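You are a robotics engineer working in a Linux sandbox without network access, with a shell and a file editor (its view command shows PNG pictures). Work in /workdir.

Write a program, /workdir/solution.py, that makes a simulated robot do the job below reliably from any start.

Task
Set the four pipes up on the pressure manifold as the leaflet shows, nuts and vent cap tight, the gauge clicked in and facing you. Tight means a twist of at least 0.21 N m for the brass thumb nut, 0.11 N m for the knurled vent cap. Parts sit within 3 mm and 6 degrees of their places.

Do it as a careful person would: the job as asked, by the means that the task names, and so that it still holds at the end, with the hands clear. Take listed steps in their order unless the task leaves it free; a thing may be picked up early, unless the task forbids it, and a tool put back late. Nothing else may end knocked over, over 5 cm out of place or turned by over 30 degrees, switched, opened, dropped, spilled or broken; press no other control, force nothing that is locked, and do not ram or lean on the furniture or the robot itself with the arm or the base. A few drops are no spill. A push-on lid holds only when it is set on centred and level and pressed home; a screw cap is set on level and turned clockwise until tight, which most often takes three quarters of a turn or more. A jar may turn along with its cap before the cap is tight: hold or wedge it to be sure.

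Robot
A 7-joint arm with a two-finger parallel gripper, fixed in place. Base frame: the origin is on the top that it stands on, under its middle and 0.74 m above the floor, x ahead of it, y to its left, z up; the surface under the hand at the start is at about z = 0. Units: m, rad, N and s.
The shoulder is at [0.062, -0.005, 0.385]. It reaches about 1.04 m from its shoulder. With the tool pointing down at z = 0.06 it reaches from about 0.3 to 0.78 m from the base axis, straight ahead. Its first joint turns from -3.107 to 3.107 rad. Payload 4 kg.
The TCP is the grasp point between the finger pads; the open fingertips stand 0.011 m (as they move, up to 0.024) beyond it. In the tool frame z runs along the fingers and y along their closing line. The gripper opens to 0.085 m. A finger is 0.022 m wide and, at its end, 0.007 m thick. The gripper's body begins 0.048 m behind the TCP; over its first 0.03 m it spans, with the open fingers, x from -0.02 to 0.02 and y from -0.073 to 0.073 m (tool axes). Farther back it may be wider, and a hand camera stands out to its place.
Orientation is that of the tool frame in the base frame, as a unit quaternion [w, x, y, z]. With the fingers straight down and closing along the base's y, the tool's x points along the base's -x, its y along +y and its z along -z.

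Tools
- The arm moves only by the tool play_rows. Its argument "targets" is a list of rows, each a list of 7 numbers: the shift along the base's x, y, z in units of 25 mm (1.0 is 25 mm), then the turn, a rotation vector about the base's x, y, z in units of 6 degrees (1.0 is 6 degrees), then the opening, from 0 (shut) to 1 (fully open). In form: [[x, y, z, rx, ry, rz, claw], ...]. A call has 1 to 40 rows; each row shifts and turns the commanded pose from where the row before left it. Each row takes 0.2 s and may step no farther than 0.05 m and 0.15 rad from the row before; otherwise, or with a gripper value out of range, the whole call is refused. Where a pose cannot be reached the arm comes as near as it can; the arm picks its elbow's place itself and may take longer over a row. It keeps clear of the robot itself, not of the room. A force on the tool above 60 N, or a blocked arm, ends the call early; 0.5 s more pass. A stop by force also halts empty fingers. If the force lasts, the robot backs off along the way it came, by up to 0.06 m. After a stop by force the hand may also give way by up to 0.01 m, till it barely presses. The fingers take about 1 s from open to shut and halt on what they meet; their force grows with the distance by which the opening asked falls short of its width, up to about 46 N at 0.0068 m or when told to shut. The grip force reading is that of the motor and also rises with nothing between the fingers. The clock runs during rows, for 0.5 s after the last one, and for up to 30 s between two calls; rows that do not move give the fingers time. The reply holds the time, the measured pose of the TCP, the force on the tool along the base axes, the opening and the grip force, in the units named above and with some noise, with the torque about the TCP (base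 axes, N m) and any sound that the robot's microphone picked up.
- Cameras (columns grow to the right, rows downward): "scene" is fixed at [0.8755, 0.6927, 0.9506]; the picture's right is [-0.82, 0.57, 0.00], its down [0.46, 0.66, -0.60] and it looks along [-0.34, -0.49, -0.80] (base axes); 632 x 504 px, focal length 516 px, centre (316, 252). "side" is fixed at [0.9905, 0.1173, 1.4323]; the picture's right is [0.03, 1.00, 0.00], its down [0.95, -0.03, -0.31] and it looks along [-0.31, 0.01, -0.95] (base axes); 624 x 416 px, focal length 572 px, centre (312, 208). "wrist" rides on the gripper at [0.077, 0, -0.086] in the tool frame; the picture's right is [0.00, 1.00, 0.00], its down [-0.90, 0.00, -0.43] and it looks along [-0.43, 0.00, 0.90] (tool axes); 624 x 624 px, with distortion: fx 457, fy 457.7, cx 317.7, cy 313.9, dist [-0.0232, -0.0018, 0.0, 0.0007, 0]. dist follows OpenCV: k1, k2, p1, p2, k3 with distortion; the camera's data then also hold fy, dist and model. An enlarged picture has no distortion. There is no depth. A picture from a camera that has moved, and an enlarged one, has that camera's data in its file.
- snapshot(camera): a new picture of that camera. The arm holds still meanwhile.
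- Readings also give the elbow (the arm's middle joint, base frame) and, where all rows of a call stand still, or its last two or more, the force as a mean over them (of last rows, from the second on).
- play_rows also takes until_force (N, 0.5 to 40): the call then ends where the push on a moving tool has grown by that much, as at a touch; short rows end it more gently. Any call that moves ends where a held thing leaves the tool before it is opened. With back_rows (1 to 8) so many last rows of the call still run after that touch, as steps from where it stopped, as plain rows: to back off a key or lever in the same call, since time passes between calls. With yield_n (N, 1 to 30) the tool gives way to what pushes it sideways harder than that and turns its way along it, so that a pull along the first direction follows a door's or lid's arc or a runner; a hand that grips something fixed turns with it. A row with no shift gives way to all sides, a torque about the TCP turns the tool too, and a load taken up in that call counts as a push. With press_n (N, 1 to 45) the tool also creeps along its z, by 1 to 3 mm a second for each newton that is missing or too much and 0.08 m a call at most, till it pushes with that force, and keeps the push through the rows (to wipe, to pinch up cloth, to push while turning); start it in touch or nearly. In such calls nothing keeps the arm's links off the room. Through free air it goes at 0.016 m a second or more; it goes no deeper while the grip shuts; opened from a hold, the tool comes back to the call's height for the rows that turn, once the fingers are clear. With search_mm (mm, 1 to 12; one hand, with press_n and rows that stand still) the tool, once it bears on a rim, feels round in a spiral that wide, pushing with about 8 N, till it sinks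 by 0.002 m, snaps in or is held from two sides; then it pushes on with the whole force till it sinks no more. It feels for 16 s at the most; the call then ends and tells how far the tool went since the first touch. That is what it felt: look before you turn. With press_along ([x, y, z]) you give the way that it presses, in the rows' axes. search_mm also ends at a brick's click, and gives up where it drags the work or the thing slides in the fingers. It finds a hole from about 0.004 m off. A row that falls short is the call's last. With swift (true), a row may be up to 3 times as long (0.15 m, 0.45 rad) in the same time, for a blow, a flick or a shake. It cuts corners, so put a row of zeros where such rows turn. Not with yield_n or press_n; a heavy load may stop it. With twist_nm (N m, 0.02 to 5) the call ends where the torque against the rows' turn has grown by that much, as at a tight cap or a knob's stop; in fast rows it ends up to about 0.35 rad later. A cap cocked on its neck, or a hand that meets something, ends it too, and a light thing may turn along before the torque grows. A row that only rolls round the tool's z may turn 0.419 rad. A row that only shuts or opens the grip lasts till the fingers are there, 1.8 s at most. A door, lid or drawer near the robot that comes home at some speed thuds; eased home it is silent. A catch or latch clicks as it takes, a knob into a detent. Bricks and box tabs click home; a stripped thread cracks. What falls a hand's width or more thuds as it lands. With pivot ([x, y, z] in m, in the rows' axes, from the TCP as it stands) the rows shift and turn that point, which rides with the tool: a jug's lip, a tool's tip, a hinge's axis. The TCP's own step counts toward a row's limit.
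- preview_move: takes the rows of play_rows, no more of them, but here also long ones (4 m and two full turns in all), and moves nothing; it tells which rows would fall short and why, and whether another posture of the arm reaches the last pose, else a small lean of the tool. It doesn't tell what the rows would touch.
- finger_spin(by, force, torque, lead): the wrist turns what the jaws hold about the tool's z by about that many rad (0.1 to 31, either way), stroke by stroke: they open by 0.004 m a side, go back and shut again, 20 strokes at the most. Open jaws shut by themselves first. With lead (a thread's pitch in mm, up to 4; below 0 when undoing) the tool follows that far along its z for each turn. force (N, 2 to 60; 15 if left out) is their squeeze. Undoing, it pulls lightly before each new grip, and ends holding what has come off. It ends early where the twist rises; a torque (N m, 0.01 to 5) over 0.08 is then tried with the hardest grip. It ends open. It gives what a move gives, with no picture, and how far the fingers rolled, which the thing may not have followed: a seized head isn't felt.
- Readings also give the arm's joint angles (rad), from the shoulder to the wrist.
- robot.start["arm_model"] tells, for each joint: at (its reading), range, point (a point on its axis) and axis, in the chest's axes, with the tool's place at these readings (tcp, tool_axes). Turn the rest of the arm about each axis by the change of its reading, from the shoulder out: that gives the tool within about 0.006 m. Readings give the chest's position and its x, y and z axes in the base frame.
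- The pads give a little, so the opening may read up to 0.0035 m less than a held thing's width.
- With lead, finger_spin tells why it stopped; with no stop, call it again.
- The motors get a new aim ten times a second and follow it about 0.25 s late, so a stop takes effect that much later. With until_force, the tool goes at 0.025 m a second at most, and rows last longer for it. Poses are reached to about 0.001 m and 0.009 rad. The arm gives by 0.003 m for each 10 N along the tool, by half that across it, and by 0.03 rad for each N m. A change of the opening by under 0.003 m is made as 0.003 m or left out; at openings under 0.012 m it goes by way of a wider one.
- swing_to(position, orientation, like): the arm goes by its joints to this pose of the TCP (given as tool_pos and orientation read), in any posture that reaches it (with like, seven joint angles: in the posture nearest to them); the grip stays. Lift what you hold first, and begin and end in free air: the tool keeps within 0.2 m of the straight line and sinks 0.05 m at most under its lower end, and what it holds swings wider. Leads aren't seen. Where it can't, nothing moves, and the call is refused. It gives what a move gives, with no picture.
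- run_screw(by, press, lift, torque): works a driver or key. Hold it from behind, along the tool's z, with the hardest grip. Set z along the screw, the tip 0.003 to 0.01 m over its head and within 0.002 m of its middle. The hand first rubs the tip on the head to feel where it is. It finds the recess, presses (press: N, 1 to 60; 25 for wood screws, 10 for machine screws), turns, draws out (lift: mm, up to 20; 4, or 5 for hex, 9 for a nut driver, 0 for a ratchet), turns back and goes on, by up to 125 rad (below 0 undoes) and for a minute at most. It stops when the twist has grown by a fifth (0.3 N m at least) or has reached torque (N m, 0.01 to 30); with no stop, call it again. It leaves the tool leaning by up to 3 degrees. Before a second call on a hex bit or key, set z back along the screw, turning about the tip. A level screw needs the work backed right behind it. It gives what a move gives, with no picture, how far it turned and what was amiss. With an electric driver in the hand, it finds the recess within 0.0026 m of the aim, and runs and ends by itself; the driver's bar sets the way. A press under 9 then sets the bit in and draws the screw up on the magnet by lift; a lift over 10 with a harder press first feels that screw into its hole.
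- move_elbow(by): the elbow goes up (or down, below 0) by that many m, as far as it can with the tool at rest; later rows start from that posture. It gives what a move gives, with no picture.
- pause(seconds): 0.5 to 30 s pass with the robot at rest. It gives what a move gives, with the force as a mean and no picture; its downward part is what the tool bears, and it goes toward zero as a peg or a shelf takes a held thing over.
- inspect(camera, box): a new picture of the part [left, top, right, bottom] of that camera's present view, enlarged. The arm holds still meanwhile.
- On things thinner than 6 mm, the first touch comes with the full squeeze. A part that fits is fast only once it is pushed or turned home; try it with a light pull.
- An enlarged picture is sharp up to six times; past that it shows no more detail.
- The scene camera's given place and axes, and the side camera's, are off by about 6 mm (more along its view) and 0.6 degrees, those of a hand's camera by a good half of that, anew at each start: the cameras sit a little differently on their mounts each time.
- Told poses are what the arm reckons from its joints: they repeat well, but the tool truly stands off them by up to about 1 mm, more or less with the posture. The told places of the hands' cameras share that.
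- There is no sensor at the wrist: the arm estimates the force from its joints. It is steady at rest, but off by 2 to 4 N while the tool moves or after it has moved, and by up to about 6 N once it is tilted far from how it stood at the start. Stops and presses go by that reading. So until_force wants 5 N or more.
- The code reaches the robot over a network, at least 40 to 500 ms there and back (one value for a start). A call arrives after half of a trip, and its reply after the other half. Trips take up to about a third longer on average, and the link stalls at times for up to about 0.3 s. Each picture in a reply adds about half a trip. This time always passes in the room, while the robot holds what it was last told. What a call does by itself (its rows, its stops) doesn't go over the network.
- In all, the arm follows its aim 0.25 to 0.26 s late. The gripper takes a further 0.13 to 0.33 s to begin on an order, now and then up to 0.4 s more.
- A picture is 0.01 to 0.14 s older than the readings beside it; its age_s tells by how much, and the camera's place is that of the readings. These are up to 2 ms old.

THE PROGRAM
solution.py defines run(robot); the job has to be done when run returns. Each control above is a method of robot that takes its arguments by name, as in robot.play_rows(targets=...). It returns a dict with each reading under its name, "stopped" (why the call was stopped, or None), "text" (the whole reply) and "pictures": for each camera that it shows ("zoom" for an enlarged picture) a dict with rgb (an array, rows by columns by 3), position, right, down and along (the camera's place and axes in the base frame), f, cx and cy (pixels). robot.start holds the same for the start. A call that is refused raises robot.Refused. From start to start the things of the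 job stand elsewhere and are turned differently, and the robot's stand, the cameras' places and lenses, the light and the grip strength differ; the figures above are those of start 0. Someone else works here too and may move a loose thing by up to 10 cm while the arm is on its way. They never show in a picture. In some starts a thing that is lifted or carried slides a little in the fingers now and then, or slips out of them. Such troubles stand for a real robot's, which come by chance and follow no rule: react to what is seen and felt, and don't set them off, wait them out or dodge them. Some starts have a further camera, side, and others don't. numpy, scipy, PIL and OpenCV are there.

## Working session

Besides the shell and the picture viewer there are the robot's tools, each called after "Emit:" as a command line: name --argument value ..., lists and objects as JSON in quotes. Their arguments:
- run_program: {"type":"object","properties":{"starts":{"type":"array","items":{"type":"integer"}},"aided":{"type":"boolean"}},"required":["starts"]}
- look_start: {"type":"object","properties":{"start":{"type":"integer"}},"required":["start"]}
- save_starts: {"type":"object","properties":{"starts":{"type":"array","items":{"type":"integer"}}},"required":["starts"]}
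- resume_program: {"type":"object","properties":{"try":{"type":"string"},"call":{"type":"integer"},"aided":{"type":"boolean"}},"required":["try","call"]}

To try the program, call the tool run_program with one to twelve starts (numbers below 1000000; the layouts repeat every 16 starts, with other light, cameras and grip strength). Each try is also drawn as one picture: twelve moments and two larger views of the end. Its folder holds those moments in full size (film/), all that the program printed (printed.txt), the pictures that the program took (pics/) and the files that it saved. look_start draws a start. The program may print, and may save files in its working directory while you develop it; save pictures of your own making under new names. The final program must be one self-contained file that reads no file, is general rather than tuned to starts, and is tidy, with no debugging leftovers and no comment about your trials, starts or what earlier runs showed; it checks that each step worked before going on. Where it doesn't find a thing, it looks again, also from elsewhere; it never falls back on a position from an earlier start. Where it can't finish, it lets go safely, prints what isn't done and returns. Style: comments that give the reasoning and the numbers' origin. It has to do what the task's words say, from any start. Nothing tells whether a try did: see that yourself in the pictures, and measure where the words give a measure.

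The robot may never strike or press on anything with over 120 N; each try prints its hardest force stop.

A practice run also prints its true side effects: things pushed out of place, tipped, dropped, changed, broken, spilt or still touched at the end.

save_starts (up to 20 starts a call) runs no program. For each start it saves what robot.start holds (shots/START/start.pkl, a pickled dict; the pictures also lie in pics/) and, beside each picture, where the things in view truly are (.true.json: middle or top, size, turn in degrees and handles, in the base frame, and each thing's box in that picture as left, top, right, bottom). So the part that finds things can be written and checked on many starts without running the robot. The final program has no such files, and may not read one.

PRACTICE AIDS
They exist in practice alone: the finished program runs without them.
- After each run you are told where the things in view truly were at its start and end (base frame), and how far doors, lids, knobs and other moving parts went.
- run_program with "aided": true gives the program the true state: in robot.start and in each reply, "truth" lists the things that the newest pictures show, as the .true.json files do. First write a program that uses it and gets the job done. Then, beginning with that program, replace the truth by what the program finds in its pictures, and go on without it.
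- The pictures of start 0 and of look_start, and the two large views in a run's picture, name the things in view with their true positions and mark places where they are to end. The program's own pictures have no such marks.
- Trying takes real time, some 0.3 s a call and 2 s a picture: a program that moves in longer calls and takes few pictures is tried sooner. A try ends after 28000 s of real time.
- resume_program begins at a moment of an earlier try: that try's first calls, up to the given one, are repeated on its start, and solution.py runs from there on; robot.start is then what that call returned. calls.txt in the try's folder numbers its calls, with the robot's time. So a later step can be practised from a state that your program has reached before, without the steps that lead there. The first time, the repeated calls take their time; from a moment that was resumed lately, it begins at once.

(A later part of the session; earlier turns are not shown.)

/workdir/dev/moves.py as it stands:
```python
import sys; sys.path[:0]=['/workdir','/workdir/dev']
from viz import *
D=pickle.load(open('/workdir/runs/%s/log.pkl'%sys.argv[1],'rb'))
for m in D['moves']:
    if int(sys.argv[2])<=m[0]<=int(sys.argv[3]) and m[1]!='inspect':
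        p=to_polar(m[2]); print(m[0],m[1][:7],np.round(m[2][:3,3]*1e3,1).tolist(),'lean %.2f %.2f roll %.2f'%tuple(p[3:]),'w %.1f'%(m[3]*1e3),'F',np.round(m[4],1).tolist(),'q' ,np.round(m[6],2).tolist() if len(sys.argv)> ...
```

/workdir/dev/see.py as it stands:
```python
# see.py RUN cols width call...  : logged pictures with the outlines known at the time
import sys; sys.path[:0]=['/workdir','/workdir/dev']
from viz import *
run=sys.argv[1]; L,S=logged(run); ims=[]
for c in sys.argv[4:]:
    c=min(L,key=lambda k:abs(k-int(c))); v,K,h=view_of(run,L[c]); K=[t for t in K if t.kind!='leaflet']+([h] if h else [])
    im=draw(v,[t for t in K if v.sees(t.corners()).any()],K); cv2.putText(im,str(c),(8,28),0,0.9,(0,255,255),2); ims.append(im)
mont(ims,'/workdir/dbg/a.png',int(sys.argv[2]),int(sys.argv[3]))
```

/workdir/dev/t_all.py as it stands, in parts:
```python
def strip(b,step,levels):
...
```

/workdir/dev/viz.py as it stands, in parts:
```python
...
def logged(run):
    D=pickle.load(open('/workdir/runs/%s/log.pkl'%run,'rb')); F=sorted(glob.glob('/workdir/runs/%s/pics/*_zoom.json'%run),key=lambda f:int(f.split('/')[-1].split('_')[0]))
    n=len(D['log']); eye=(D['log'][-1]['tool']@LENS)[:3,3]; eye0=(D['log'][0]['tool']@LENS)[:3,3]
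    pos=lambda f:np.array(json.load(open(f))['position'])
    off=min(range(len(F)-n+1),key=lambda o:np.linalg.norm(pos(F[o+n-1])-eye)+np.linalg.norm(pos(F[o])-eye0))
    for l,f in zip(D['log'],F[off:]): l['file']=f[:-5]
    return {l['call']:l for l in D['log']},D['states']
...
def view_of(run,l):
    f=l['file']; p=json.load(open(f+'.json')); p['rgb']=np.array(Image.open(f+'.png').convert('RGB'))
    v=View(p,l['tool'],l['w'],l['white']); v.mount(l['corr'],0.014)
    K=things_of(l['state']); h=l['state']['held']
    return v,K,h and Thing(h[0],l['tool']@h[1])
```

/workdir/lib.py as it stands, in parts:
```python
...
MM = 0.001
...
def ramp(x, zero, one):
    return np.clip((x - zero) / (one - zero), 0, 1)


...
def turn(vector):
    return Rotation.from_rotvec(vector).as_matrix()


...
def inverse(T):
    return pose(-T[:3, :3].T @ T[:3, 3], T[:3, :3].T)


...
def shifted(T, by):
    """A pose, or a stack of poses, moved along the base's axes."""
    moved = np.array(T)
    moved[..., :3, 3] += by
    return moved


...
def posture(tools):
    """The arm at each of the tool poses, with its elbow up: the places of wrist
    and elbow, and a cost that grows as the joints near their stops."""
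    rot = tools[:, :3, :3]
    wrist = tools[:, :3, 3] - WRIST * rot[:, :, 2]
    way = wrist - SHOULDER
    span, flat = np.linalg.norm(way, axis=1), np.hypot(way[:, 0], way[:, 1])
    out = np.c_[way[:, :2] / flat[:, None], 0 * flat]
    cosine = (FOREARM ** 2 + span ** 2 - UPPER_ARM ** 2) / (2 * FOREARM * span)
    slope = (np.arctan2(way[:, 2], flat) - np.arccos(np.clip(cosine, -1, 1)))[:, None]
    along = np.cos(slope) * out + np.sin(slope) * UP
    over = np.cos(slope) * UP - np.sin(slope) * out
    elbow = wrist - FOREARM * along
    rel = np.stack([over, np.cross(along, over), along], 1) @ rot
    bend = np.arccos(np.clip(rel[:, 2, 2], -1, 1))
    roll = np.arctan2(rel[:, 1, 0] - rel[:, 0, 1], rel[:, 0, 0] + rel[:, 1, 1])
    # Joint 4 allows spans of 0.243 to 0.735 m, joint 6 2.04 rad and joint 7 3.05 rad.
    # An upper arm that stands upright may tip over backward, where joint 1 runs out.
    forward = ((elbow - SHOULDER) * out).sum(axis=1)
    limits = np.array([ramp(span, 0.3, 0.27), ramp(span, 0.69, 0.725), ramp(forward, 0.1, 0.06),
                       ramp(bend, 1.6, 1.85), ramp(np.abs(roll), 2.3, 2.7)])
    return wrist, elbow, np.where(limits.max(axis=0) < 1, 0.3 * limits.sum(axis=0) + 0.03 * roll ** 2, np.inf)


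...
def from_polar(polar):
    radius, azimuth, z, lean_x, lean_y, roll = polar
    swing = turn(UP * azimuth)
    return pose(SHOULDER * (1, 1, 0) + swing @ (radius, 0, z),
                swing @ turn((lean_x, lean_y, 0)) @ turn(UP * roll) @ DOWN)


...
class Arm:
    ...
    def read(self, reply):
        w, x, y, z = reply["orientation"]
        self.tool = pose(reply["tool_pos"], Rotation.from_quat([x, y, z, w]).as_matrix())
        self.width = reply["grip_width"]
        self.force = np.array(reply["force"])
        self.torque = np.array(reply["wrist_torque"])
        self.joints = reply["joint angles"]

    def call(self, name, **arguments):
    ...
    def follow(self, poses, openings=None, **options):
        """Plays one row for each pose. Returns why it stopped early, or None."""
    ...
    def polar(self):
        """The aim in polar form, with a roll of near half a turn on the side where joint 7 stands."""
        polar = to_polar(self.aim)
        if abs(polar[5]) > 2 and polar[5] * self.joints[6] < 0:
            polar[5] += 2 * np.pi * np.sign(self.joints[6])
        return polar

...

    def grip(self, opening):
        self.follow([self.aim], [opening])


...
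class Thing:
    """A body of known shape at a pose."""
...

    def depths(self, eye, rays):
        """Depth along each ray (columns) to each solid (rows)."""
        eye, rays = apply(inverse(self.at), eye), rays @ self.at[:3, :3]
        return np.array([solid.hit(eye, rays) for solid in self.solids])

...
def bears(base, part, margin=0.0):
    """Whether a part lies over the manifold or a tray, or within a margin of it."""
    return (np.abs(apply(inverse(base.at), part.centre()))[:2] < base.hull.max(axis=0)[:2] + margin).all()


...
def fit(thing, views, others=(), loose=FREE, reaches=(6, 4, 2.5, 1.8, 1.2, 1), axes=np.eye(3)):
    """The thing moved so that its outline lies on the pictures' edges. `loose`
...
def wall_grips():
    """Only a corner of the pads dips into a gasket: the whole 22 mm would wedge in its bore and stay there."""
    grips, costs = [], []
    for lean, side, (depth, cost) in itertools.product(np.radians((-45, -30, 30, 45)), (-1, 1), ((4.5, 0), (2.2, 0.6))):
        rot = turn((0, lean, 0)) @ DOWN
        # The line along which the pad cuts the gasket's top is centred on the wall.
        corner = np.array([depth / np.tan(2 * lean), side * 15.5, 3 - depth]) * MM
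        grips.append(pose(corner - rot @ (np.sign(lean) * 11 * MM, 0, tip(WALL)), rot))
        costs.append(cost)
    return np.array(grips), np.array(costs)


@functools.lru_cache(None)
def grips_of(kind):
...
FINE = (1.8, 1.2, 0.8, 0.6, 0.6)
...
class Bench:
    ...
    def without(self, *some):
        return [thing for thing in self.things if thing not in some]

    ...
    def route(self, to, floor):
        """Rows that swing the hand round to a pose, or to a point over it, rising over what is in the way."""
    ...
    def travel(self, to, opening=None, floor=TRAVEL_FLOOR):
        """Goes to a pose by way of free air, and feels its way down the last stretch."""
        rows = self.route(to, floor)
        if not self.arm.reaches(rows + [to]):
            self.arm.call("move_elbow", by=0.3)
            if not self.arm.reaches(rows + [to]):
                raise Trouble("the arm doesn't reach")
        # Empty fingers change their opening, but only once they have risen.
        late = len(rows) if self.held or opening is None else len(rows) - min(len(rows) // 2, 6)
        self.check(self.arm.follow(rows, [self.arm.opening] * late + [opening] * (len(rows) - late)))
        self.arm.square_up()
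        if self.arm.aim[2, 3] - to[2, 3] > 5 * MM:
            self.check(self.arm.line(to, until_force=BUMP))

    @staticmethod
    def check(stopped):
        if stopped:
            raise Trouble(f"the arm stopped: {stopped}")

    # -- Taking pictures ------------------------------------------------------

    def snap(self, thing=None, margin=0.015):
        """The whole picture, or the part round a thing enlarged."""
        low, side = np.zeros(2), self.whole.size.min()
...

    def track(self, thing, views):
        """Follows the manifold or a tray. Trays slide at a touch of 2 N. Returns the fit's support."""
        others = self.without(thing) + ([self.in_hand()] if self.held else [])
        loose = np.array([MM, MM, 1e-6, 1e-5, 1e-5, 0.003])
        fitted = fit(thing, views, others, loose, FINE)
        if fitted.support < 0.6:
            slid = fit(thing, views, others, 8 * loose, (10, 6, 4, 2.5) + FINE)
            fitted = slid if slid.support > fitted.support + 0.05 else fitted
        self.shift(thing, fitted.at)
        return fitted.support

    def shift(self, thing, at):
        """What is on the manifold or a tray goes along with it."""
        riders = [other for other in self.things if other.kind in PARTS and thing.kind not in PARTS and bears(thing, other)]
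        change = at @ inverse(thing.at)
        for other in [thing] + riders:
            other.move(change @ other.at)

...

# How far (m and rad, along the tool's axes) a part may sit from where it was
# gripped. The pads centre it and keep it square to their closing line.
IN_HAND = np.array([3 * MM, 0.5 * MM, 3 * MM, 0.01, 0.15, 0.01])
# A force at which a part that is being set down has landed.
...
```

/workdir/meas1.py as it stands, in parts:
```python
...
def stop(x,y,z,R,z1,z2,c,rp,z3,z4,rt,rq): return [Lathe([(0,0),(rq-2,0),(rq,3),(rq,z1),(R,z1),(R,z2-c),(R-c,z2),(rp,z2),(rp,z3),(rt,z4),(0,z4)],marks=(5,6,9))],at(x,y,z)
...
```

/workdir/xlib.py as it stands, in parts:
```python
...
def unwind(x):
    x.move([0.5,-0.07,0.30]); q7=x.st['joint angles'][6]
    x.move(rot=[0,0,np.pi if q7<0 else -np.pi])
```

View /workdir/dbg/a.png

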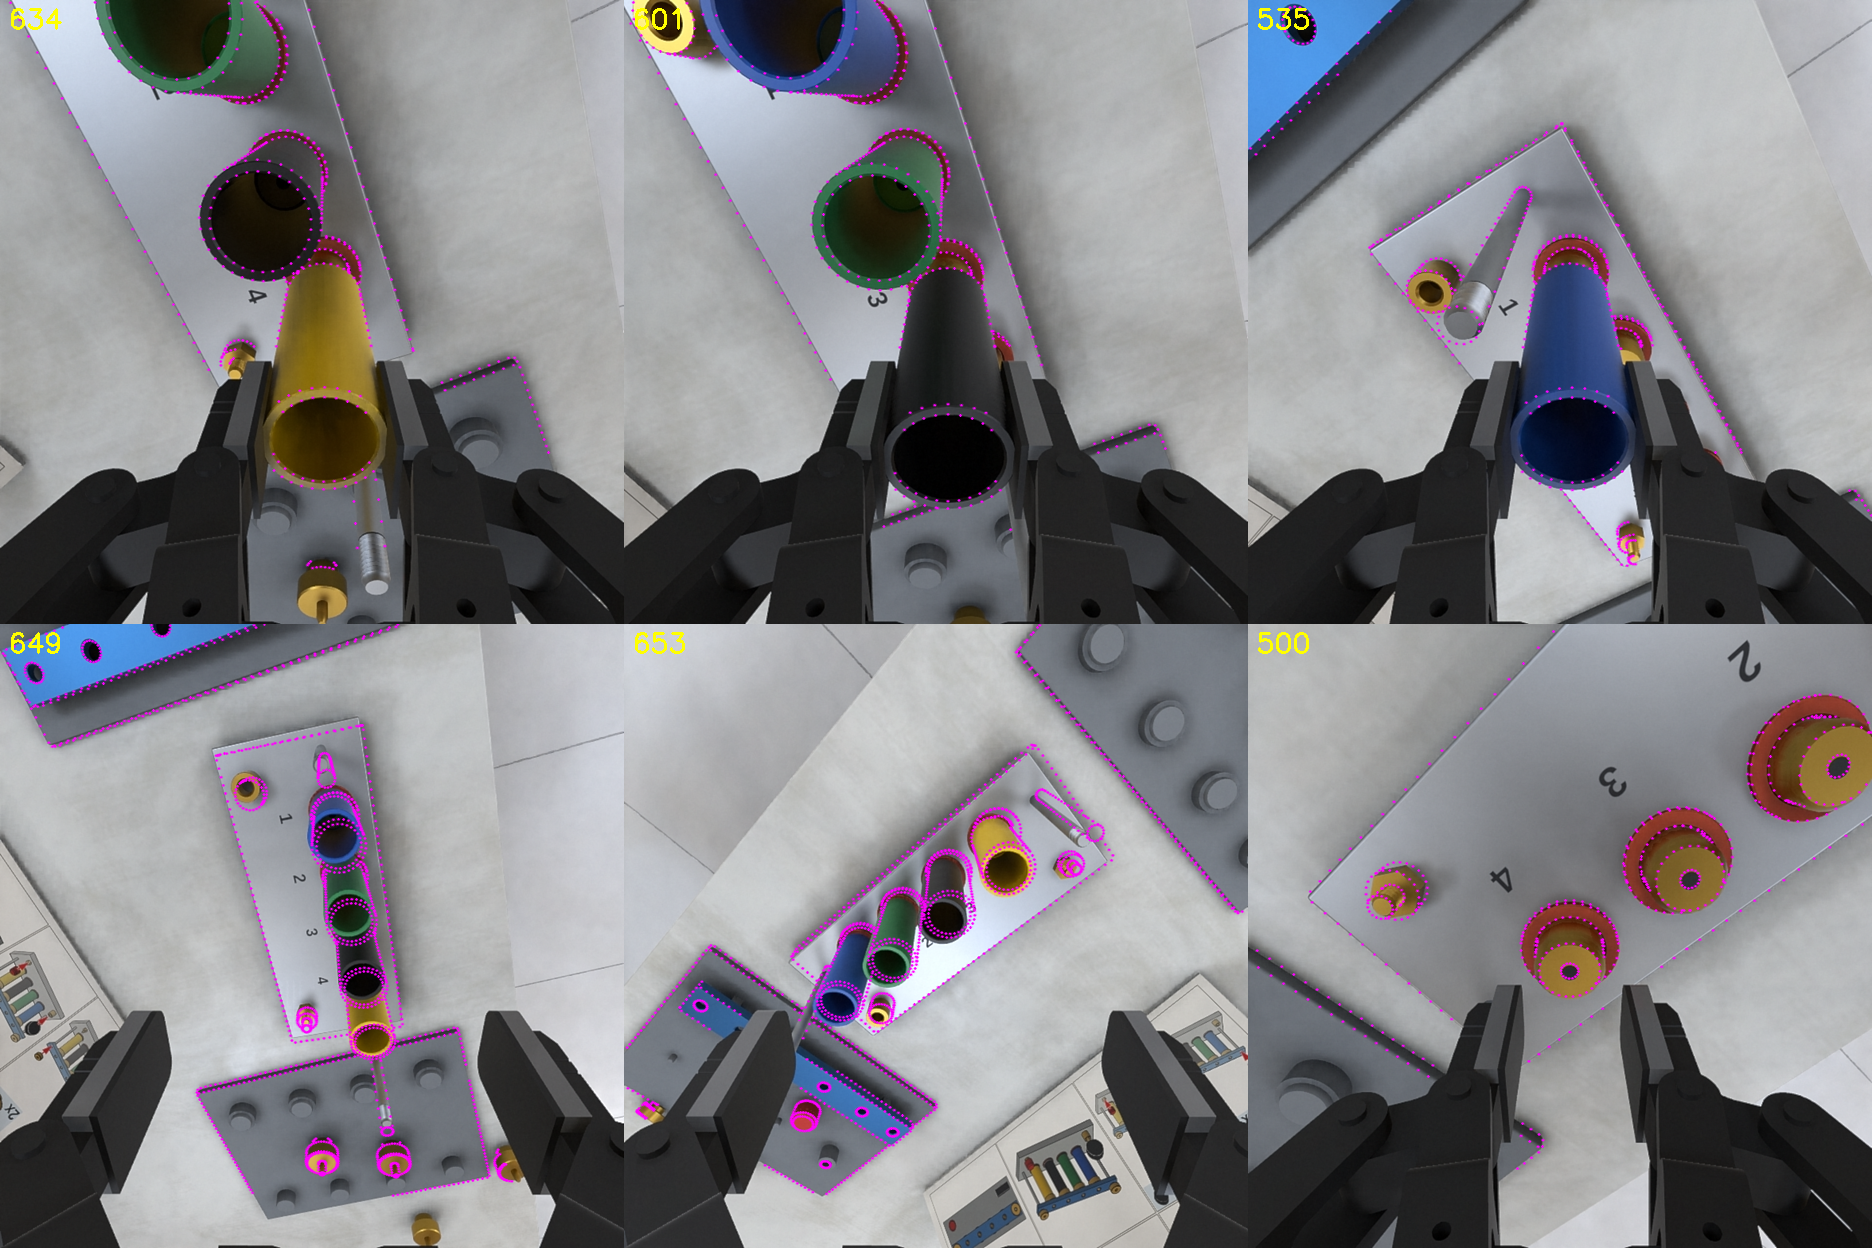

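```bash
cd /workdir; python dev/moves.py 036_start11 780 803 q| cut -c1-190; grep -H "TRUTH new\|NOT THERE\|no longer\|FIND NEAR\|left the" runs/036_start*/printed.txt | awk -F: '{n[$1]++; if(n[$1]<=4) print}' | sed 's/runs.036_//; s/.printed.txt//' | cut -c1-140;  python dev/see.py 036_start11 3 520 778 780 794 802
```

```text
781 preview [554.5, 123.2, 161.7] lean 0.32 -0.11 roll -0.91 w 85.1 F [0.2, 0.2, 0.5] q [0.19, 0.75, 0.24, 1.7, -0.72, 0.81, -0.15] n 23
782 play_ro [554.5, 212.1, 134.5] lean -0.20 0.49 roll 0.38 w 46.1 F [-0.5, -1.0, 0.0] q [0.55, 1.23, 0.2, 0.74, -0.01, 1.67, 0.35] n 22
783 play_ro [555.1, 210.6, 86.4] lean -0.20 0.49 roll 0.38 w 46.1 F [0.8, -1.7, 1.0] q [0.55, 1.3, 0.19, 0.76, -0.01, 1.59, 0.34] 12 n 2
784 play_ro [555.8, 212.6, 85.8] lean -0.20 0.49 roll 0.38 w 46.1 F [-0.7, -1.2, 1.2] q [0.55, 1.3, 0.19, 0.75, -0.01, 1.6, 0.34] n 3
786 play_ro [555.5, 212.3, 76.0] lean -0.20 0.49 roll 0.38 w 46.1 F [0.8, -2.0, 1.2] q [0.55, 1.32, 0.19, 0.73, -0.01, 1.6, 0.33] n 1
787 play_ro [554.4, 211.2, 76.2] lean -0.20 0.49 roll 0.38 w 46.1 F [1.1, -1.0, 0.9] q [0.55, 1.32, 0.19, 0.74, -0.01, 1.59, 0.34] n 3
788 play_ro [555.5, 212.2, 76.3] lean -0.20 0.49 roll 0.38 w 46.1 F [0.0, -0.6, 2.8] q [0.55, 1.32, 0.19, 0.73, -0.01, 1.6, 0.33] n 3
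789 play_ro [555.2, 211.8, 76.1] lean -0.21 0.48 roll 0.39 w 46.1 F [-0.2, -0.8, 1.8] q [0.55, 1.31, 0.19, 0.76, -0.01, 1.57, 0.34] n 3
790 play_ro [555.1, 211.9, 75.9] lean -0.20 0.49 roll 0.38 w 46.1 F [-1.5, -0.9, -0.8] q [0.54, 1.32, 0.18, 0.73, -0.01, 1.6, 0.34] n 1
791 play_ro [554.9, 211.2, 45.5] lean -0.20 0.49 roll 0.38 w 46.1 F [-1.2, -1.7, 1.9] q [0.54, 1.37, 0.18, 0.72, -0.02, 1.56, 0.33] 12 n 10
792 play_ro [555.6, 211.4, 47.2] lean -0.20 0.49 roll 0.38 w 30.8 F [-0.3, -0.1, 3.3] q [0.54, 1.37, 0.18, 0.72, -0.01, 1.57, 0.33] n 1
793 play_ro [555.0, 211.1, 76.1] lean -0.20 0.49 roll 0.38 w 30.8 F [0.7, -0.5, -0.6] q [0.55, 1.32, 0.21, 0.74, -0.03, 1.59, 0.35] n 5
795 preview [555.0, 211.1, 76.1] lean -0.20 0.49 roll 0.38 w 30.8 F [0.7, -0.5, -0.6] q [0.55, 1.32, 0.21, 0.74, -0.03, 1.59, 0.35] n 25
796 play_ro [590.2, 147.7, 201.0] lean -0.27 -1.01 roll -0.27 w 30.8 F [1.0, -0.5, 1.2] q [0.9, 0.89, 0.54, 2.36, -0.26, -0.91, -0.48] n 24
797 move_el [590.3, 147.8, 201.0] lean -0.27 -1.01 roll -0.26 w 30.8 F [0.5, 0.0, 1.5] q [0.89, 0.89, 0.53, 2.36, -0.26, -0.91, -0.47] 0.3 n 0
798 play_ro [590.2, 147.3, 105.2] lean -0.27 -1.01 roll -0.27 w 30.8 F [-1.1, -0.2, 1.3] q [0.85, 1.19, 0.44, 2.28, -0.33, -1.1, -0.58] 12 n 4
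799 play_ro [589.5, 147.6, 144.9] lean -0.28 -1.02 roll -0.27 w 30.8 F [-1.5, 0.4, 0.1] q [0.87, 1.08, 0.47, 2.33, -0.31, -1.06, -0.53] 40 n 5
800 preview [589.5, 147.6, 144.9] lean -0.28 -1.02 roll -0.27 w 30.8 F [-1.5, 0.4, 0.1] q [0.87, 1.08, 0.47, 2.33, -0.31, -1.06, -0.53] n 18
801 play_ro [457.6, 132.1, 198.0] lean -0.91 -0.55 roll -1.02 w 30.8 F [-0.6, 1.2, 2.0] q [1.47, 0.96, 0.65, 2.16, -2.07, -0.61, 0.4] n 17
802 move_el [457.5, 132.4, 198.0] lean -0.91 -0.55 roll -1.02 w 30.8 F [0.3, 0.4, 2.1] q [1.16, 0.86, 0.21, 2.15, -1.85, -0.94, 0.21] 0.3 n 0
803 play_ro [458.2, 131.8, 145.2] lean -0.89 -0.55 roll -1.01 w 30.8 F [0.1, 0.2, 5.7] q [1.16, 1.0, 0.22, 2.14, -1.77, -0.87, 0.06] 12 n 3
start1:[1238 2071s]   NOT THERE gasket [427.7, 7.4, 46.7] err [-58.3, -9.6, 23.7] tilt 0
start1:[1251 2091s] FIND NEAR False blue pipe [471.0, -42.1, 79.2] tilt 0.2 err [-14.0, -9.1, 9.2] tilt 0
start1:[1264 2116s] FIND NEAR False green pipe [429.1, 7.9, 101.5] tilt 0.3 err [-56.9, -10.1, 31.5] tilt 0
start1:[1277 2138s] FIND NEAR False black pipe [431.9, 76.6, 101.7] tilt 0.1 err [-56.1, 9.6, 31.7] tilt 0
start11:[730 1068s]   TRUTH new place green test pipe [509.0, 169.0, 39.0] tilt 93
start11:[741 1083s]   TRUTH new place brass stopper [468.0, 127.0, 61.0] tilt 0
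start11:[741 1083s]   TRUTH new place green test pipe [532.0, 188.0, 37.0] tilt 91
start11:[772 1132s] FIND NEAR False stopper [465.9, 125.9, 119.5] tilt 0.2 err [-0.1, 50.9, -2.5] tilt 0
start13:[726 1212s]   TRUTH new place brass stopper [436.0, -245.0, 28.0] tilt 0
start13:stopper on port 3: the stopper is no longer where it was; trying again.
start13:[743 1236s]   NOT THERE stopper [504.5, -265.7, 27.1] err [-32.5, -54.7, -0.9] tilt 0
start13:[756 1262s] FIND NEAR True stopper [435.2, -244.7, 27.2] tilt 0.1 err [-0.8, 0.3, -0.8] tilt 0
start14:[390 538s]   TRUTH new place green test pipe [228.0, -340.0, 53.0] tilt 0
start14:[390 538s]   TRUTH new place brass stopper [315.0, -446.0, 28.0] tilt 0
start14:[390 538s]   TRUTH new place flat gasket [328.0, -319.0, 22.0] tilt 0
start14:[390 538s]   TRUTH new place brass stopper [277.0, -374.0, 28.0] tilt 0
start2:[748 1040s]   TRUTH new place pressure manifold [516.0, 165.0, 77.0] tilt 0
start2:[748 1040s]   TRUTH new place flat gasket [443.0, 196.0, 23.0] tilt 0
start2:[748 1040s]   TRUTH new place green test pipe [519.0, 131.0, 70.0] tilt 0
start2:[748 1040s]   TRUTH new place brass stopper [444.0, 195.0, 123.0] tilt 0
start3:[1072 2001s]   NOT THERE gasket [589.8, 10.7, 35.8] err [22.8, -33.3, 12.8] tilt 0
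start3:[1086 2028s] FIND NEAR False blue pipe [590.0, 10.4, 75.6] tilt 0.1 err [23.0, -33.6, 5.6] tilt 0
start3:[1100 2057s] FIND NEAR False stopper [590.3, 9.8, 132.7] tilt 0.3 err [23.3, -34.2, 10.7] tilt 0
start3:[1114 2079s] FIND NEAR True nut [456.8, 149.9, 26.4] tilt 167.4 err [30.8, -27.1, -120.6] tilt 0
start4:[304 396s]   TRUTH new place flat gasket [490.0, 150.0, 36.0] tilt 48
start4:[382 511s]   STOP row 3: the held thing left the tool F [1.9, 1.4, -0.5]
start5:[1087 1640s]   STOP row 3: the held thing left the tool F [1.4, -0.3, 1.7]
start5:right nut, and both nuts tight: the arm stopped: stopped in row 3: the held thing left the tool; the commanded pose is now the measur
start5:[1105 1663s]   NOT THERE gasket [573.4, 100.4, 44.1] err [24.4, -26.6, 21.1] tilt 0
start5:[1118 1682s] FIND NEAR False blue pipe [573.7, 99.4, 101.6] tilt 0.0 err [23.7, -26.6, 31.6] tilt 0
start6:[246 288s]   TRUTH new place brass stopper [649.0, -257.0, 28.0] tilt 0
start6:[308 376s] FIND NEAR True stopper [646.0, -258.2, 22.7] tilt 146.6 err [-3.0, -1.2, -5.3] tilt 0
start6:[1071 1643s]   STOP row 5: the held thing left the tool F [-0.3, 0.3, -1.1]
start6:right nut, and both nuts tight: the arm stopped: stopped in row 5: the held thing left the tool; the commanded pose is now the measur
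start7:[281 335s]   STOP row 3: the held thing left the tool F [-1.0, 0.5, -1.8]
start7:[380 494s]   TRUTH new place brass stopper [540.0, -273.0, 28.0] tilt 0
start7:[380 494s]   TRUTH new place brass stopper [467.0, -286.0, 28.0] tilt 0
```

View /workdir/dbg/a.png

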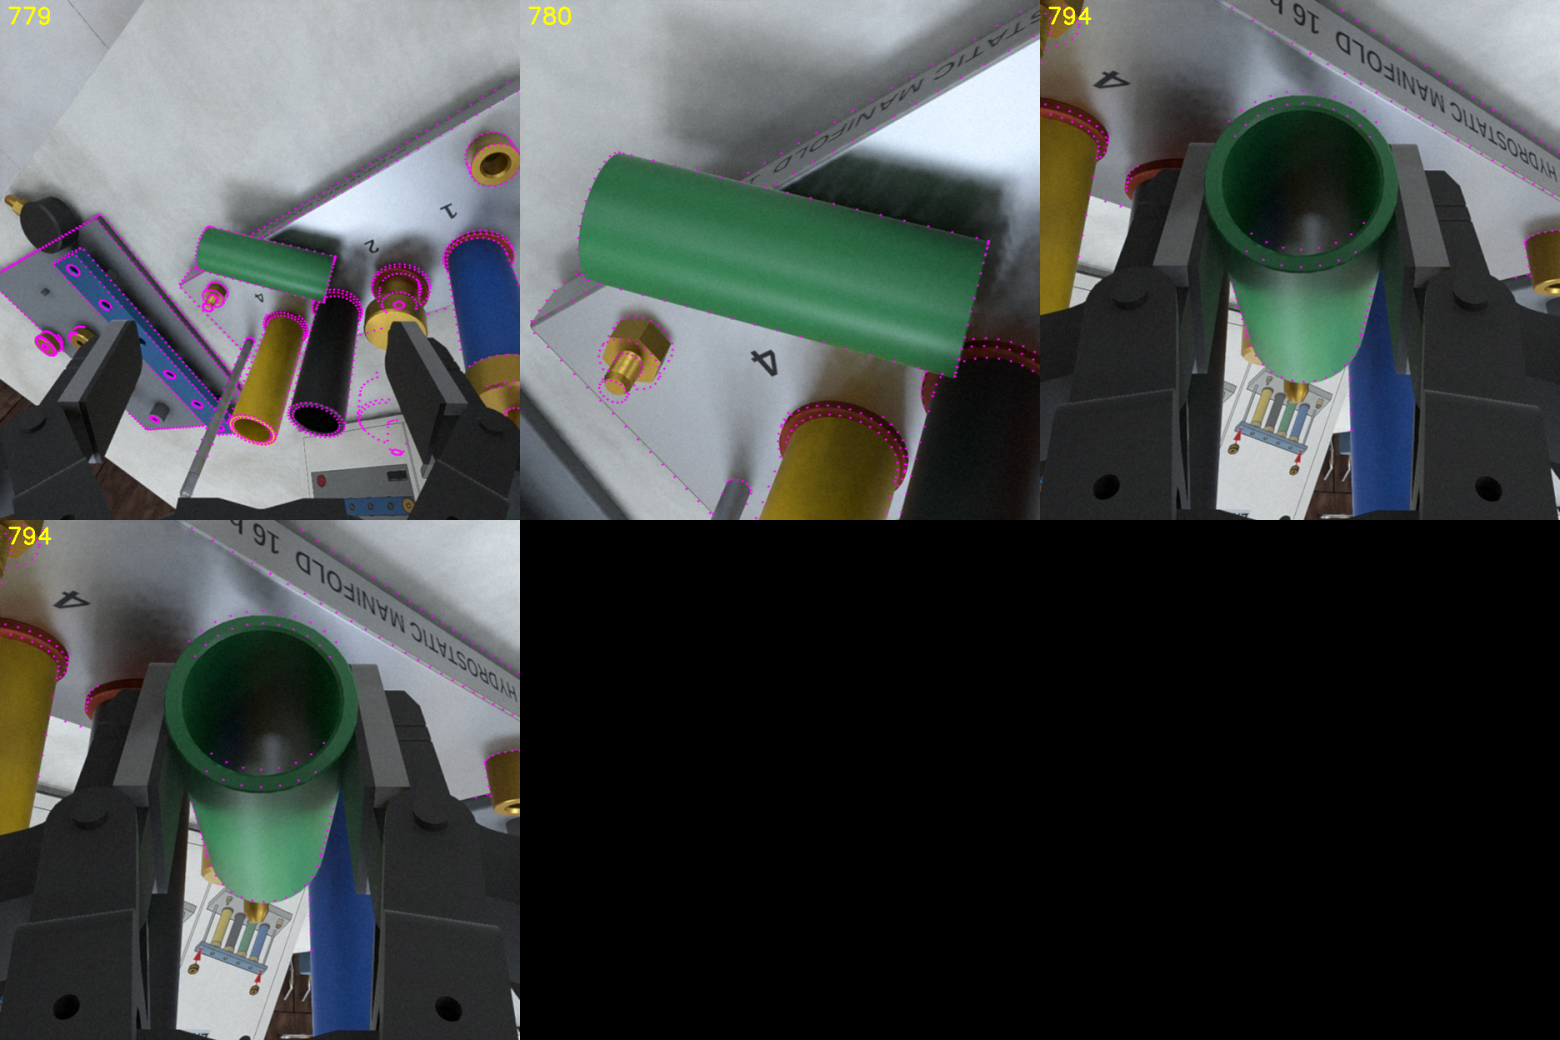

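```bash
cd /workdir; cp -r src dbg/src_036; python - <<'E'
def sub(p,a,b,n=1):
    s=open(p).read()
    assert s.count(a)>=1,(p,a)
    open(p,'w').write(s.replace(a,b) if n==0 else s.replace(a,b,n))

# ---- arm: wrist posture
sub('src/20_arm.py','''    return wrist, elbow, np.where(limits.max(axis=0) < 1, 0.3 * limits.sum(axis=0) + 0.03 * roll ** 2, np.inf)
''','''    # A wrist that is straight, or bent outward, may come out of it wound up by half a turn.
    straight = ramp(-rel[:, 0, 2], 0.4, 0.1)
    return wrist, elbow, np.where(limits.max(axis=0) < 1, 0.3 * (limits.sum(axis=0) + straight) + 0.03 * roll ** 2, np.inf)
''')
sub('src/20_arm.py','''    def grip(self, opening):
''','''    def wound(self):
        """Whether the wrist is out of its usual bend, where joint 5 may run into its stop."""
        return self.joints[5] < 0.1 or abs(self.joints[4]) > 2

    def swing(self, to, like):
        x, y, z, w = Rotation.from_matrix(to[:3, :3]).as_quat().tolist()
        self.call("swing_to", position=to[:3, 3].tolist(), orientation=[w, x, y, z], like=[float(v) for v in like])
        self.aim = self.tool

    def grip(self, opening):
''')
sub('src/50_bench.py','''        """Goes to a pose by way of free air, and feels its way down the last stretch."""
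        rows = self.route(to, floor)
''','''        """Goes to a pose by way of free air, and feels its way down the last stretch."""
        if self.arm.wound() and np.linalg.norm(to - self.arm.aim) > 0.2:
            self.unwind()
        rows = self.route(to, floor)
''')
sub('src/50_bench.py','''    @staticmethod
    def check(stopped):''','''    def unwind(self):
        """High up and nearly straight, the wrist can go back to its usual bend while the hand hardly moves."""
        _, azimuth, _, _, _, roll = self.arm.polar()
        self.arm.follow(self.route(from_polar([0.63, azimuth, 0.44, 0, -0.79, roll]), 0.3))
        self.arm.swing(from_polar([0.63, azimuth, 0.44, 0, -0.7, 0]), [azimuth, 0.35, 0, 1.6, 0, 0.5, 0])

    @staticmethod
    def check(stopped):''')

# ---- compound manifold
sub('src/25_parts.py','''    def depths(self, eye, rays):''','''    def laden(self, parts):
        """The thing and some parts on it, as one body."""
        solids = list(self.solids)
        for part in parts:
            for solid in map(copy.copy, part.solids):
                solid.at = inverse(self.at) @ part.at @ solid.at
                solid.back = inverse(solid.at)
                solids.append(solid)
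        return Thing(self.kind, self.at, solids)

    def depths(self, eye, rays):''')
sub('src/50_bench.py','''    def track(self, thing, views):
        """Follows the manifold or a tray. Trays slide at a touch of 2 N. Returns the fit's support."""
        others = self.without(thing) + ([self.in_hand()] if self.held else [])
        loose = np.array([MM, MM, 1e-6, 1e-5, 1e-5, 0.003])
        fitted = fit(thing, views, others, loose, FINE)
        if fitted.support < 0.6:
            slid = fit(thing, views, others, 8 * loose, (10, 6, 4, 2.5) + FINE)
            fitted = slid if slid.support > fitted.support + 0.05 else fitted
        self.shift(thing, fitted.at)
        return fitted.support
''','''    def track(self, base, views, slides=(10, 6, 4, 2.5)):
        """Follows the manifold or a tray, which slides at a touch of 2 N. The parts that
        are set up hide much of the manifold, so their edges count too. Returns the fit's support."""
        seated = [part for part in self.things if part.seated and bears(base, part)]
        body, others = base.laden(seated), self.without(base, *seated) + ([self.in_hand()] if self.held else [])
        loose = np.array([MM, MM, 1e-6, 1e-5, 1e-5, 0.003])
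        fitted = fit(body, views, others, loose, FINE)
        if fitted.support < 0.6:
            slid = fit(body, views, others, slides[0] * loose, slides + FINE)
            # One picture is easily misread, so it has to speak the more clearly for a jump.
            fitted = slid if slid.support > fitted.support + 0.15 / len(views) else fitted
        self.shift(base, fitted.at)
        return fitted.support
''')

# ---- in hand
sub('src/60_hands.py','''# How far (m and rad, along the tool's axes) a part may sit from where it was
# gripped. The pads centre it and keep it square to their closing line.
IN_HAND = np.array([3 * MM, 0.5 * MM, 3 * MM, 0.01, 0.15, 0.01])''','''# How far (m and rad, along the tool's axes) a part may sit from where it was gripped.
# The pads keep it square to their closing line, but meet up to 1.5 mm off the middle.
IN_HAND = np.array([2.5 * MM, 2 * MM, 2.5 * MM, 0.02, 0.15, 0.02])''')
sub('src/47_grips.py','''        costs.append(cost)
    return np.array(grips), np.array(costs)


@functools''','''        # With a lean over 0 the camera sees the gasket at a graze, and judges its place less well.
        costs.append(cost + 0.25 * (lean > 0))
    return np.array(grips), np.array(costs)


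@functools''')
E
python build.py
cat > dev/tmp.py <<'E'
import sys; sys.path[:0]=['/workdir','/workdir/dev']
from viz import *
import lib,time
class B(Bench):
    def __init__(s,K,h):
        s.things=K; s.held=h
    def in_hand(s): return s.held
rng=np.random.default_rng(0)
for r in (14,11,6,2):
    run='036_start%d'%r; L,S=logged(run); out=[]
    for line in open('runs/%s/printed.txt'%run):
        if 'track manifold' in line:
            c=int(line[1:].split()[0])
            if c not in L: continue
            v,K,h=view_of(run,L[c])
            if not any(t.seated and 'pipe' in t.kind for t in K) and c>330: continue
            m=K[0]
            if np.abs(m.at[:3,:3].T@m.at[:3,:3]-np.eye(3)).max()>1e-3: break
            res=[]; t0=time.time()
            for d in (0,0.005,0.04):
                v,K,h=view_of(run,L[c]); b=B(K,h); m=K[0]; a=m.at.copy(); ang=rng.uniform(0,6.28)
                b.shift(m,shifted(m.at,(d*np.cos(ang),d*np.sin(ang),0))); s=b.track(m,[v]); res.append('%s %.2f'%(np.round((m.at-a)[:2,3]*1e3,1).tolist(),s))
            print(r,c,line.split('manifold')[1].strip(),'->',' | '.join(res),'%.1fs'%(time.time()-t0))
E
python dev/tmp.py
```

```text
14 254 [-0.1, 0.3] -0.06 sup 0.73 -> [-0.1, 0.3] 0.73 | [-0.3, 1.0] 0.64 | [37.7, 33.1] 0.44 0.3s
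14 265 [-0.3, -0.1] 0.05 sup 0.74 -> [-0.3, -0.1] 0.74 | [-0.3, -0.1] 0.74 | [33.5, -20.3] 0.05 0.3s
14 324 [0.2, 0.2] -0.05 sup 0.65 -> [0.1, 0.4] 0.66 | [-0.0, 0.6] 0.67 | [-37.4, -11.7] 0.13 0.4s
14 567 [0.6, 0.2] 0.01 sup 0.71 -> [0.6, 0.2] 0.71 | [0.6, 0.2] 0.72 | [39.8, 0.8] 0.07 0.5s
14 601 [0.1, 0.0] 0.03 sup 0.84 -> [-0.0, -0.1] 0.73 | [-0.0, -0.1] 0.73 | [-5.0, -40.0] 0.03 0.5s
14 634 [-4.4, -4.5] -0.48 sup 0.51 -> [-0.3, -0.1] 0.66 | [-0.3, -0.1] 0.66 | [-38.7, -10.0] 0.07 0.6s
14 653 [3.8, 4.2] 0.46 sup 0.41 -> [4.2, 4.7] 0.55 | [4.2, 4.7] 0.54 | [39.7, 7.4] 0.08 0.8s
14 662 [0.6, 0.4] -0.06 sup 0.63 -> [0.3, 0.3] 0.36 | [-2.4, -4.4] 0.10 | [-37.0, -32.3] 0.76 0.5s
14 867 [-0.3, -0.5] 0.07 sup 0.42 -> [-0.6, -0.5] 0.53 | [-0.6, -0.6] 0.53 | [40.0, -0.5] 0.03 0.9s
14 875 [0.4, 0.2] -0.02 sup 0.50 -> [-0.0, 0.4] 0.55 | [-1.9, -4.7] 0.19 | [-38.3, -31.8] 0.66 0.5s
11 265 [-0.5, -0.3] 0.03 sup 0.61 -> [-0.5, -0.3] 0.61 | [-0.7, -0.3] 0.63 | [26.7, 30.0] 0.02 0.3s
11 277 [0.1, 0.2] -0.04 sup 0.63 -> [0.1, 0.2] 0.63 | [0.1, 0.2] 0.63 | [-14.4, 37.7] 0.09 0.3s
11 525 [0.1, -0.0] 0.01 sup 0.68 -> [0.0, -0.0] 0.62 | [0.0, -0.0] 0.62 | [36.0, -15.7] 0.05 0.6s
11 561 [-0.2, -0.0] -0.11 sup 0.59 -> [-0.2, -0.1] 0.57 | [-0.2, -0.1] 0.57 | [-16.4, 36.3] 0.09 0.8s
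11 628 [-0.6, -0.9] 0.04 sup 0.52 -> [-0.5, -0.8] 0.50 | [-0.5, -0.8] 0.50 | [-31.0, 25.8] 0.07 0.7s
11 657 [0.6, 0.3] 0.12 sup 0.60 -> [0.8, 0.6] 0.69 | [0.9, 0.6] 0.68 | [-28.5, -27.7] 0.05 0.6s
11 694 [-0.4, 0.1] -0.04 sup 0.58 -> [-0.1, 0.3] 0.56 | [-0.1, 0.3] 0.57 | [9.2, -38.5] 0.08 0.8s
11 710 [0.2, -0.1] 0.1 sup 0.38 -> [0.1, 0.2] 0.46 | [0.0, 0.2] 0.46 | [37.3, 15.0] 0.08 0.9s
11 719 [-0.0, 0.1] 0.02 sup 0.43 -> [-0.1, 0.0] 0.64 | [0.1, 0.0] 0.65 | [-37.0, 11.9] 0.10 0.5s
11 734 [0.2, 0.3] -0.02 sup 0.55 -> [0.4, 0.3] 0.50 | [0.4, 0.3] 0.50 | [37.8, 12.4] 0.07 0.8s
11 751 [-0.1, -0.1] -0.01 sup 0.38 -> [-0.2, -0.1] 0.44 | [-0.2, -0.0] 0.43 | [33.1, 21.3] 0.09 0.9s
11 759 [0.1, 0.0] -0.06 sup 0.44 -> [0.1, 0.3] 0.66 | [0.3, 0.3] 0.66 | [-18.9, -35.2] 0.03 0.5s
11 780 [-0.0, -0.0] 0.04 sup 0.37 -> [-0.8, -0.1] 0.55 | [-1.0, -0.2] 0.53 | [-26.2, 30.1] 0.07 0.6s
6 258 [0.3, 0.5] 0.04 sup 0.65 -> [0.3, 0.5] 0.65 | [-0.2, -0.3] 0.68 | [35.8, -18.4] 0.07 0.3s
6 271 [-0.7, 0.1] -0.05 sup 0.64 -> [-0.7, 0.1] 0.64 | [-0.7, 0.1] 0.65 | [-39.7, 0.3] 0.09 0.3s
6 282 [0.7, 0.3] -0.02 sup 0.57 -> [0.7, 0.3] 0.57 | [0.9, 0.4] 0.58 | [39.7, -1.4] 0.05 0.4s
6 562 [0.6, 0.1] 0.1 sup 0.55 -> [0.6, 0.0] 0.63 | [0.6, 0.0] 0.64 | [2.2, -40.3] 0.05 0.5s
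6 589 [-0.2, -0.6] -0.08 sup 0.46 -> [-0.0, -0.4] 0.60 | [-0.0, -0.4] 0.60 | [9.3, -39.1] 0.06 0.6s
6 622 [-0.4, 0.1] -0.05 sup 0.43 -> [-0.0, 0.0] 0.61 | [0.0, 0.1] 0.62 | [-9.6, -38.8] 0.05 0.6s
6 652 [1.0, 0.4] -0.01 sup 0.50 -> [0.5, 0.5] 0.50 | [0.8, 0.5] 0.53 | [-5.4, -39.8] 0.05 0.7s
6 689 [-0.0, 0.1] 0.04 sup 0.51 -> [-0.3, 0.2] 0.52 | [-0.4, 0.2] 0.53 | [39.6, 3.1] 0.07 0.9s
6 718 [-1.5, 0.5] -0.1 sup 0.50 -> [-0.5, -0.1] 0.53 | [-0.4, -0.0] 0.54 | [38.0, -10.8] 0.04 0.9s
6 751 [1.7, -2.4] -0.02 sup 0.46 -> [0.9, -0.8] 0.45 | [1.0, -0.7] 0.46 | [33.6, -39.5] 0.24 0.9s
6 782 [-0.4, 0.5] 0.0 sup 0.43 -> [-0.4, 0.5] 0.43 | [-4.5, 1.1] 0.22 | [4.0, 39.4] 0.09 1.1s
6 817 [-0.6, 1.2] 0.11 sup 0.47 -> [-0.6, 1.2] 0.45 | [-0.6, 1.2] 0.45 | [-3.0, 40.4] 0.09 1.0s
6 829 [0.2, -0.4] 0.05 sup 0.54 -> [0.4, -0.1] 0.52 | [0.4, -0.1] 0.51 | [36.1, -17.7] 0.06 1.0s
6 879 [-0.1, 0.0] 0.04 sup 0.57 -> [0.0, 0.3] 0.50 | [0.0, 0.3] 0.50 | [-29.5, -25.2] 0.08 1.0s
6 909 [-0.1, -0.1] -0.04 sup 0.49 -> [0.1, -0.2] 0.55 | [0.1, -0.2] 0.55 | [40.5, 5.3] 0.11 1.0s
6 920 [0.0, -0.8] 0.0 sup 0.44 -> [0.5, -0.4] 0.43 | [0.4, -0.6] 0.43 | [35.7, -17.8] 0.04 1.2s
6 974 [0.0, -0.0] -0.03 sup 0.46 -> [0.4, 0.4] 0.44 | [0.2, 0.2] 0.43 | [35.4, 16.0] 0.05 1.0s
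6 978 [-0.1, 1.0] 0.42 sup 0.58 -> [0.0, 1.5] 0.57 | [0.0, 1.5] 0.58 | [39.0, -9.0] 0.07 1.1s
2 160 [-0.4, -0.3] 0.09 sup 0.74 -> [-0.4, -0.3] 0.74 | [-0.5, -0.4] 0.74 | [2.1, 40.2] 0.03 0.3s
2 170 [0.0, 0.2] -0.02 sup 0.71 -> [0.0, 0.2] 0.71 | [0.1, 0.2] 0.73 | [27.8, 28.7] 0.05 0.3s
2 226 [-0.1, 0.0] 0.0 sup 0.64 -> [-0.1, 0.1] 0.68 | [-0.1, 0.1] 0.68 | [-37.9, -13.3] 0.03 0.3s
2 238 [0.3, -0.1] -0.06 sup 0.70 -> [0.2, -0.0] 0.70 | [0.3, -0.0] 0.70 | [-9.2, 38.6] 0.06 0.4s
2 284 [0.2, 0.4] -0.04 sup 0.70 -> [0.2, 0.3] 0.71 | [0.2, 0.3] 0.72 | [-27.7, -28.7] 0.06 0.4s
2 297 [-0.2, -0.2] 0.02 sup 0.61 -> [-0.3, -0.1] 0.66 | [-0.3, -0.1] 0.66 | [-38.2, -12.9] 0.03 0.4s
2 308 [0.4, 0.0] -0.14 sup 0.63 -> [0.5, 0.1] 0.64 | [0.6, 0.1] 0.65 | [24.2, 31.5] 0.04 0.4s
2 316 [-0.1, -0.2] 0.11 sup 0.59 -> [-0.1, -0.1] 0.64 | [-0.2, -0.1] 0.64 | [38.5, 10.8] 0.03 0.4s
2 515 [0.4, -0.1] -0.08 sup 0.55 -> [0.3, -0.1] 0.64 | [0.3, -0.1] 0.65 | [19.3, -34.8] 0.11 0.7s
2 549 [-0.1, -0.2] -0.11 sup 0.59 -> [-0.2, 0.2] 0.69 | [-0.2, 0.2] 0.69 | [35.1, 18.1] 0.04 0.6s
2 579 [0.6, -0.5] -0.04 sup 0.44 -> [0.4, 0.3] 0.47 | [0.3, -0.1] 0.53 | [-11.8, -38.3] 0.04 0.8s
2 615 [-0.8, 1.1] 0.0 sup 0.51 -> [-0.6, 0.9] 0.62 | [-0.6, 0.9] 0.62 | [26.4, -30.6] 0.09 0.6s
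2 651 [0.3, -0.3] 0.13 sup 0.60 -> [0.3, -0.3] 0.67 | [0.3, -0.3] 0.66 | [-34.8, 34.5] 0.29 0.6s
2 683 [0.1, -0.0] -0.07 sup 0.66 -> [0.2, -0.3] 0.64 | [0.2, -0.3] 0.64 | [6.4, -41.0] 0.07 0.8s
2 715 [0.4, -0.2] 0.05 sup 0.51 -> [0.2, -0.0] 0.62 | [0.2, -0.0] 0.62 | [36.0, -36.0] 0.40 0.8s
2 750 [-1.2, 3.8] 0.15 sup 0.23 -> [-0.3, -0.3] 0.18 | [-5.3, 1.3] 0.56 | [-22.3, 33.2] 0.04 1.2s
2 973 [-6.4, -8.5] 3.84 sup 0.32 -> [-6.8, -8.9] 0.49 | [-6.8, -8.9] 0.49 | [16.1, 36.5] 0.04 1.3s
2 1183 [-0.2, 0.1] 0.02 sup 0.38 -> [-0.6, -0.3] 0.49 | [-0.6, -0.3] 0.49 | [-19.9, -34.9] 0.06 1.4s
```

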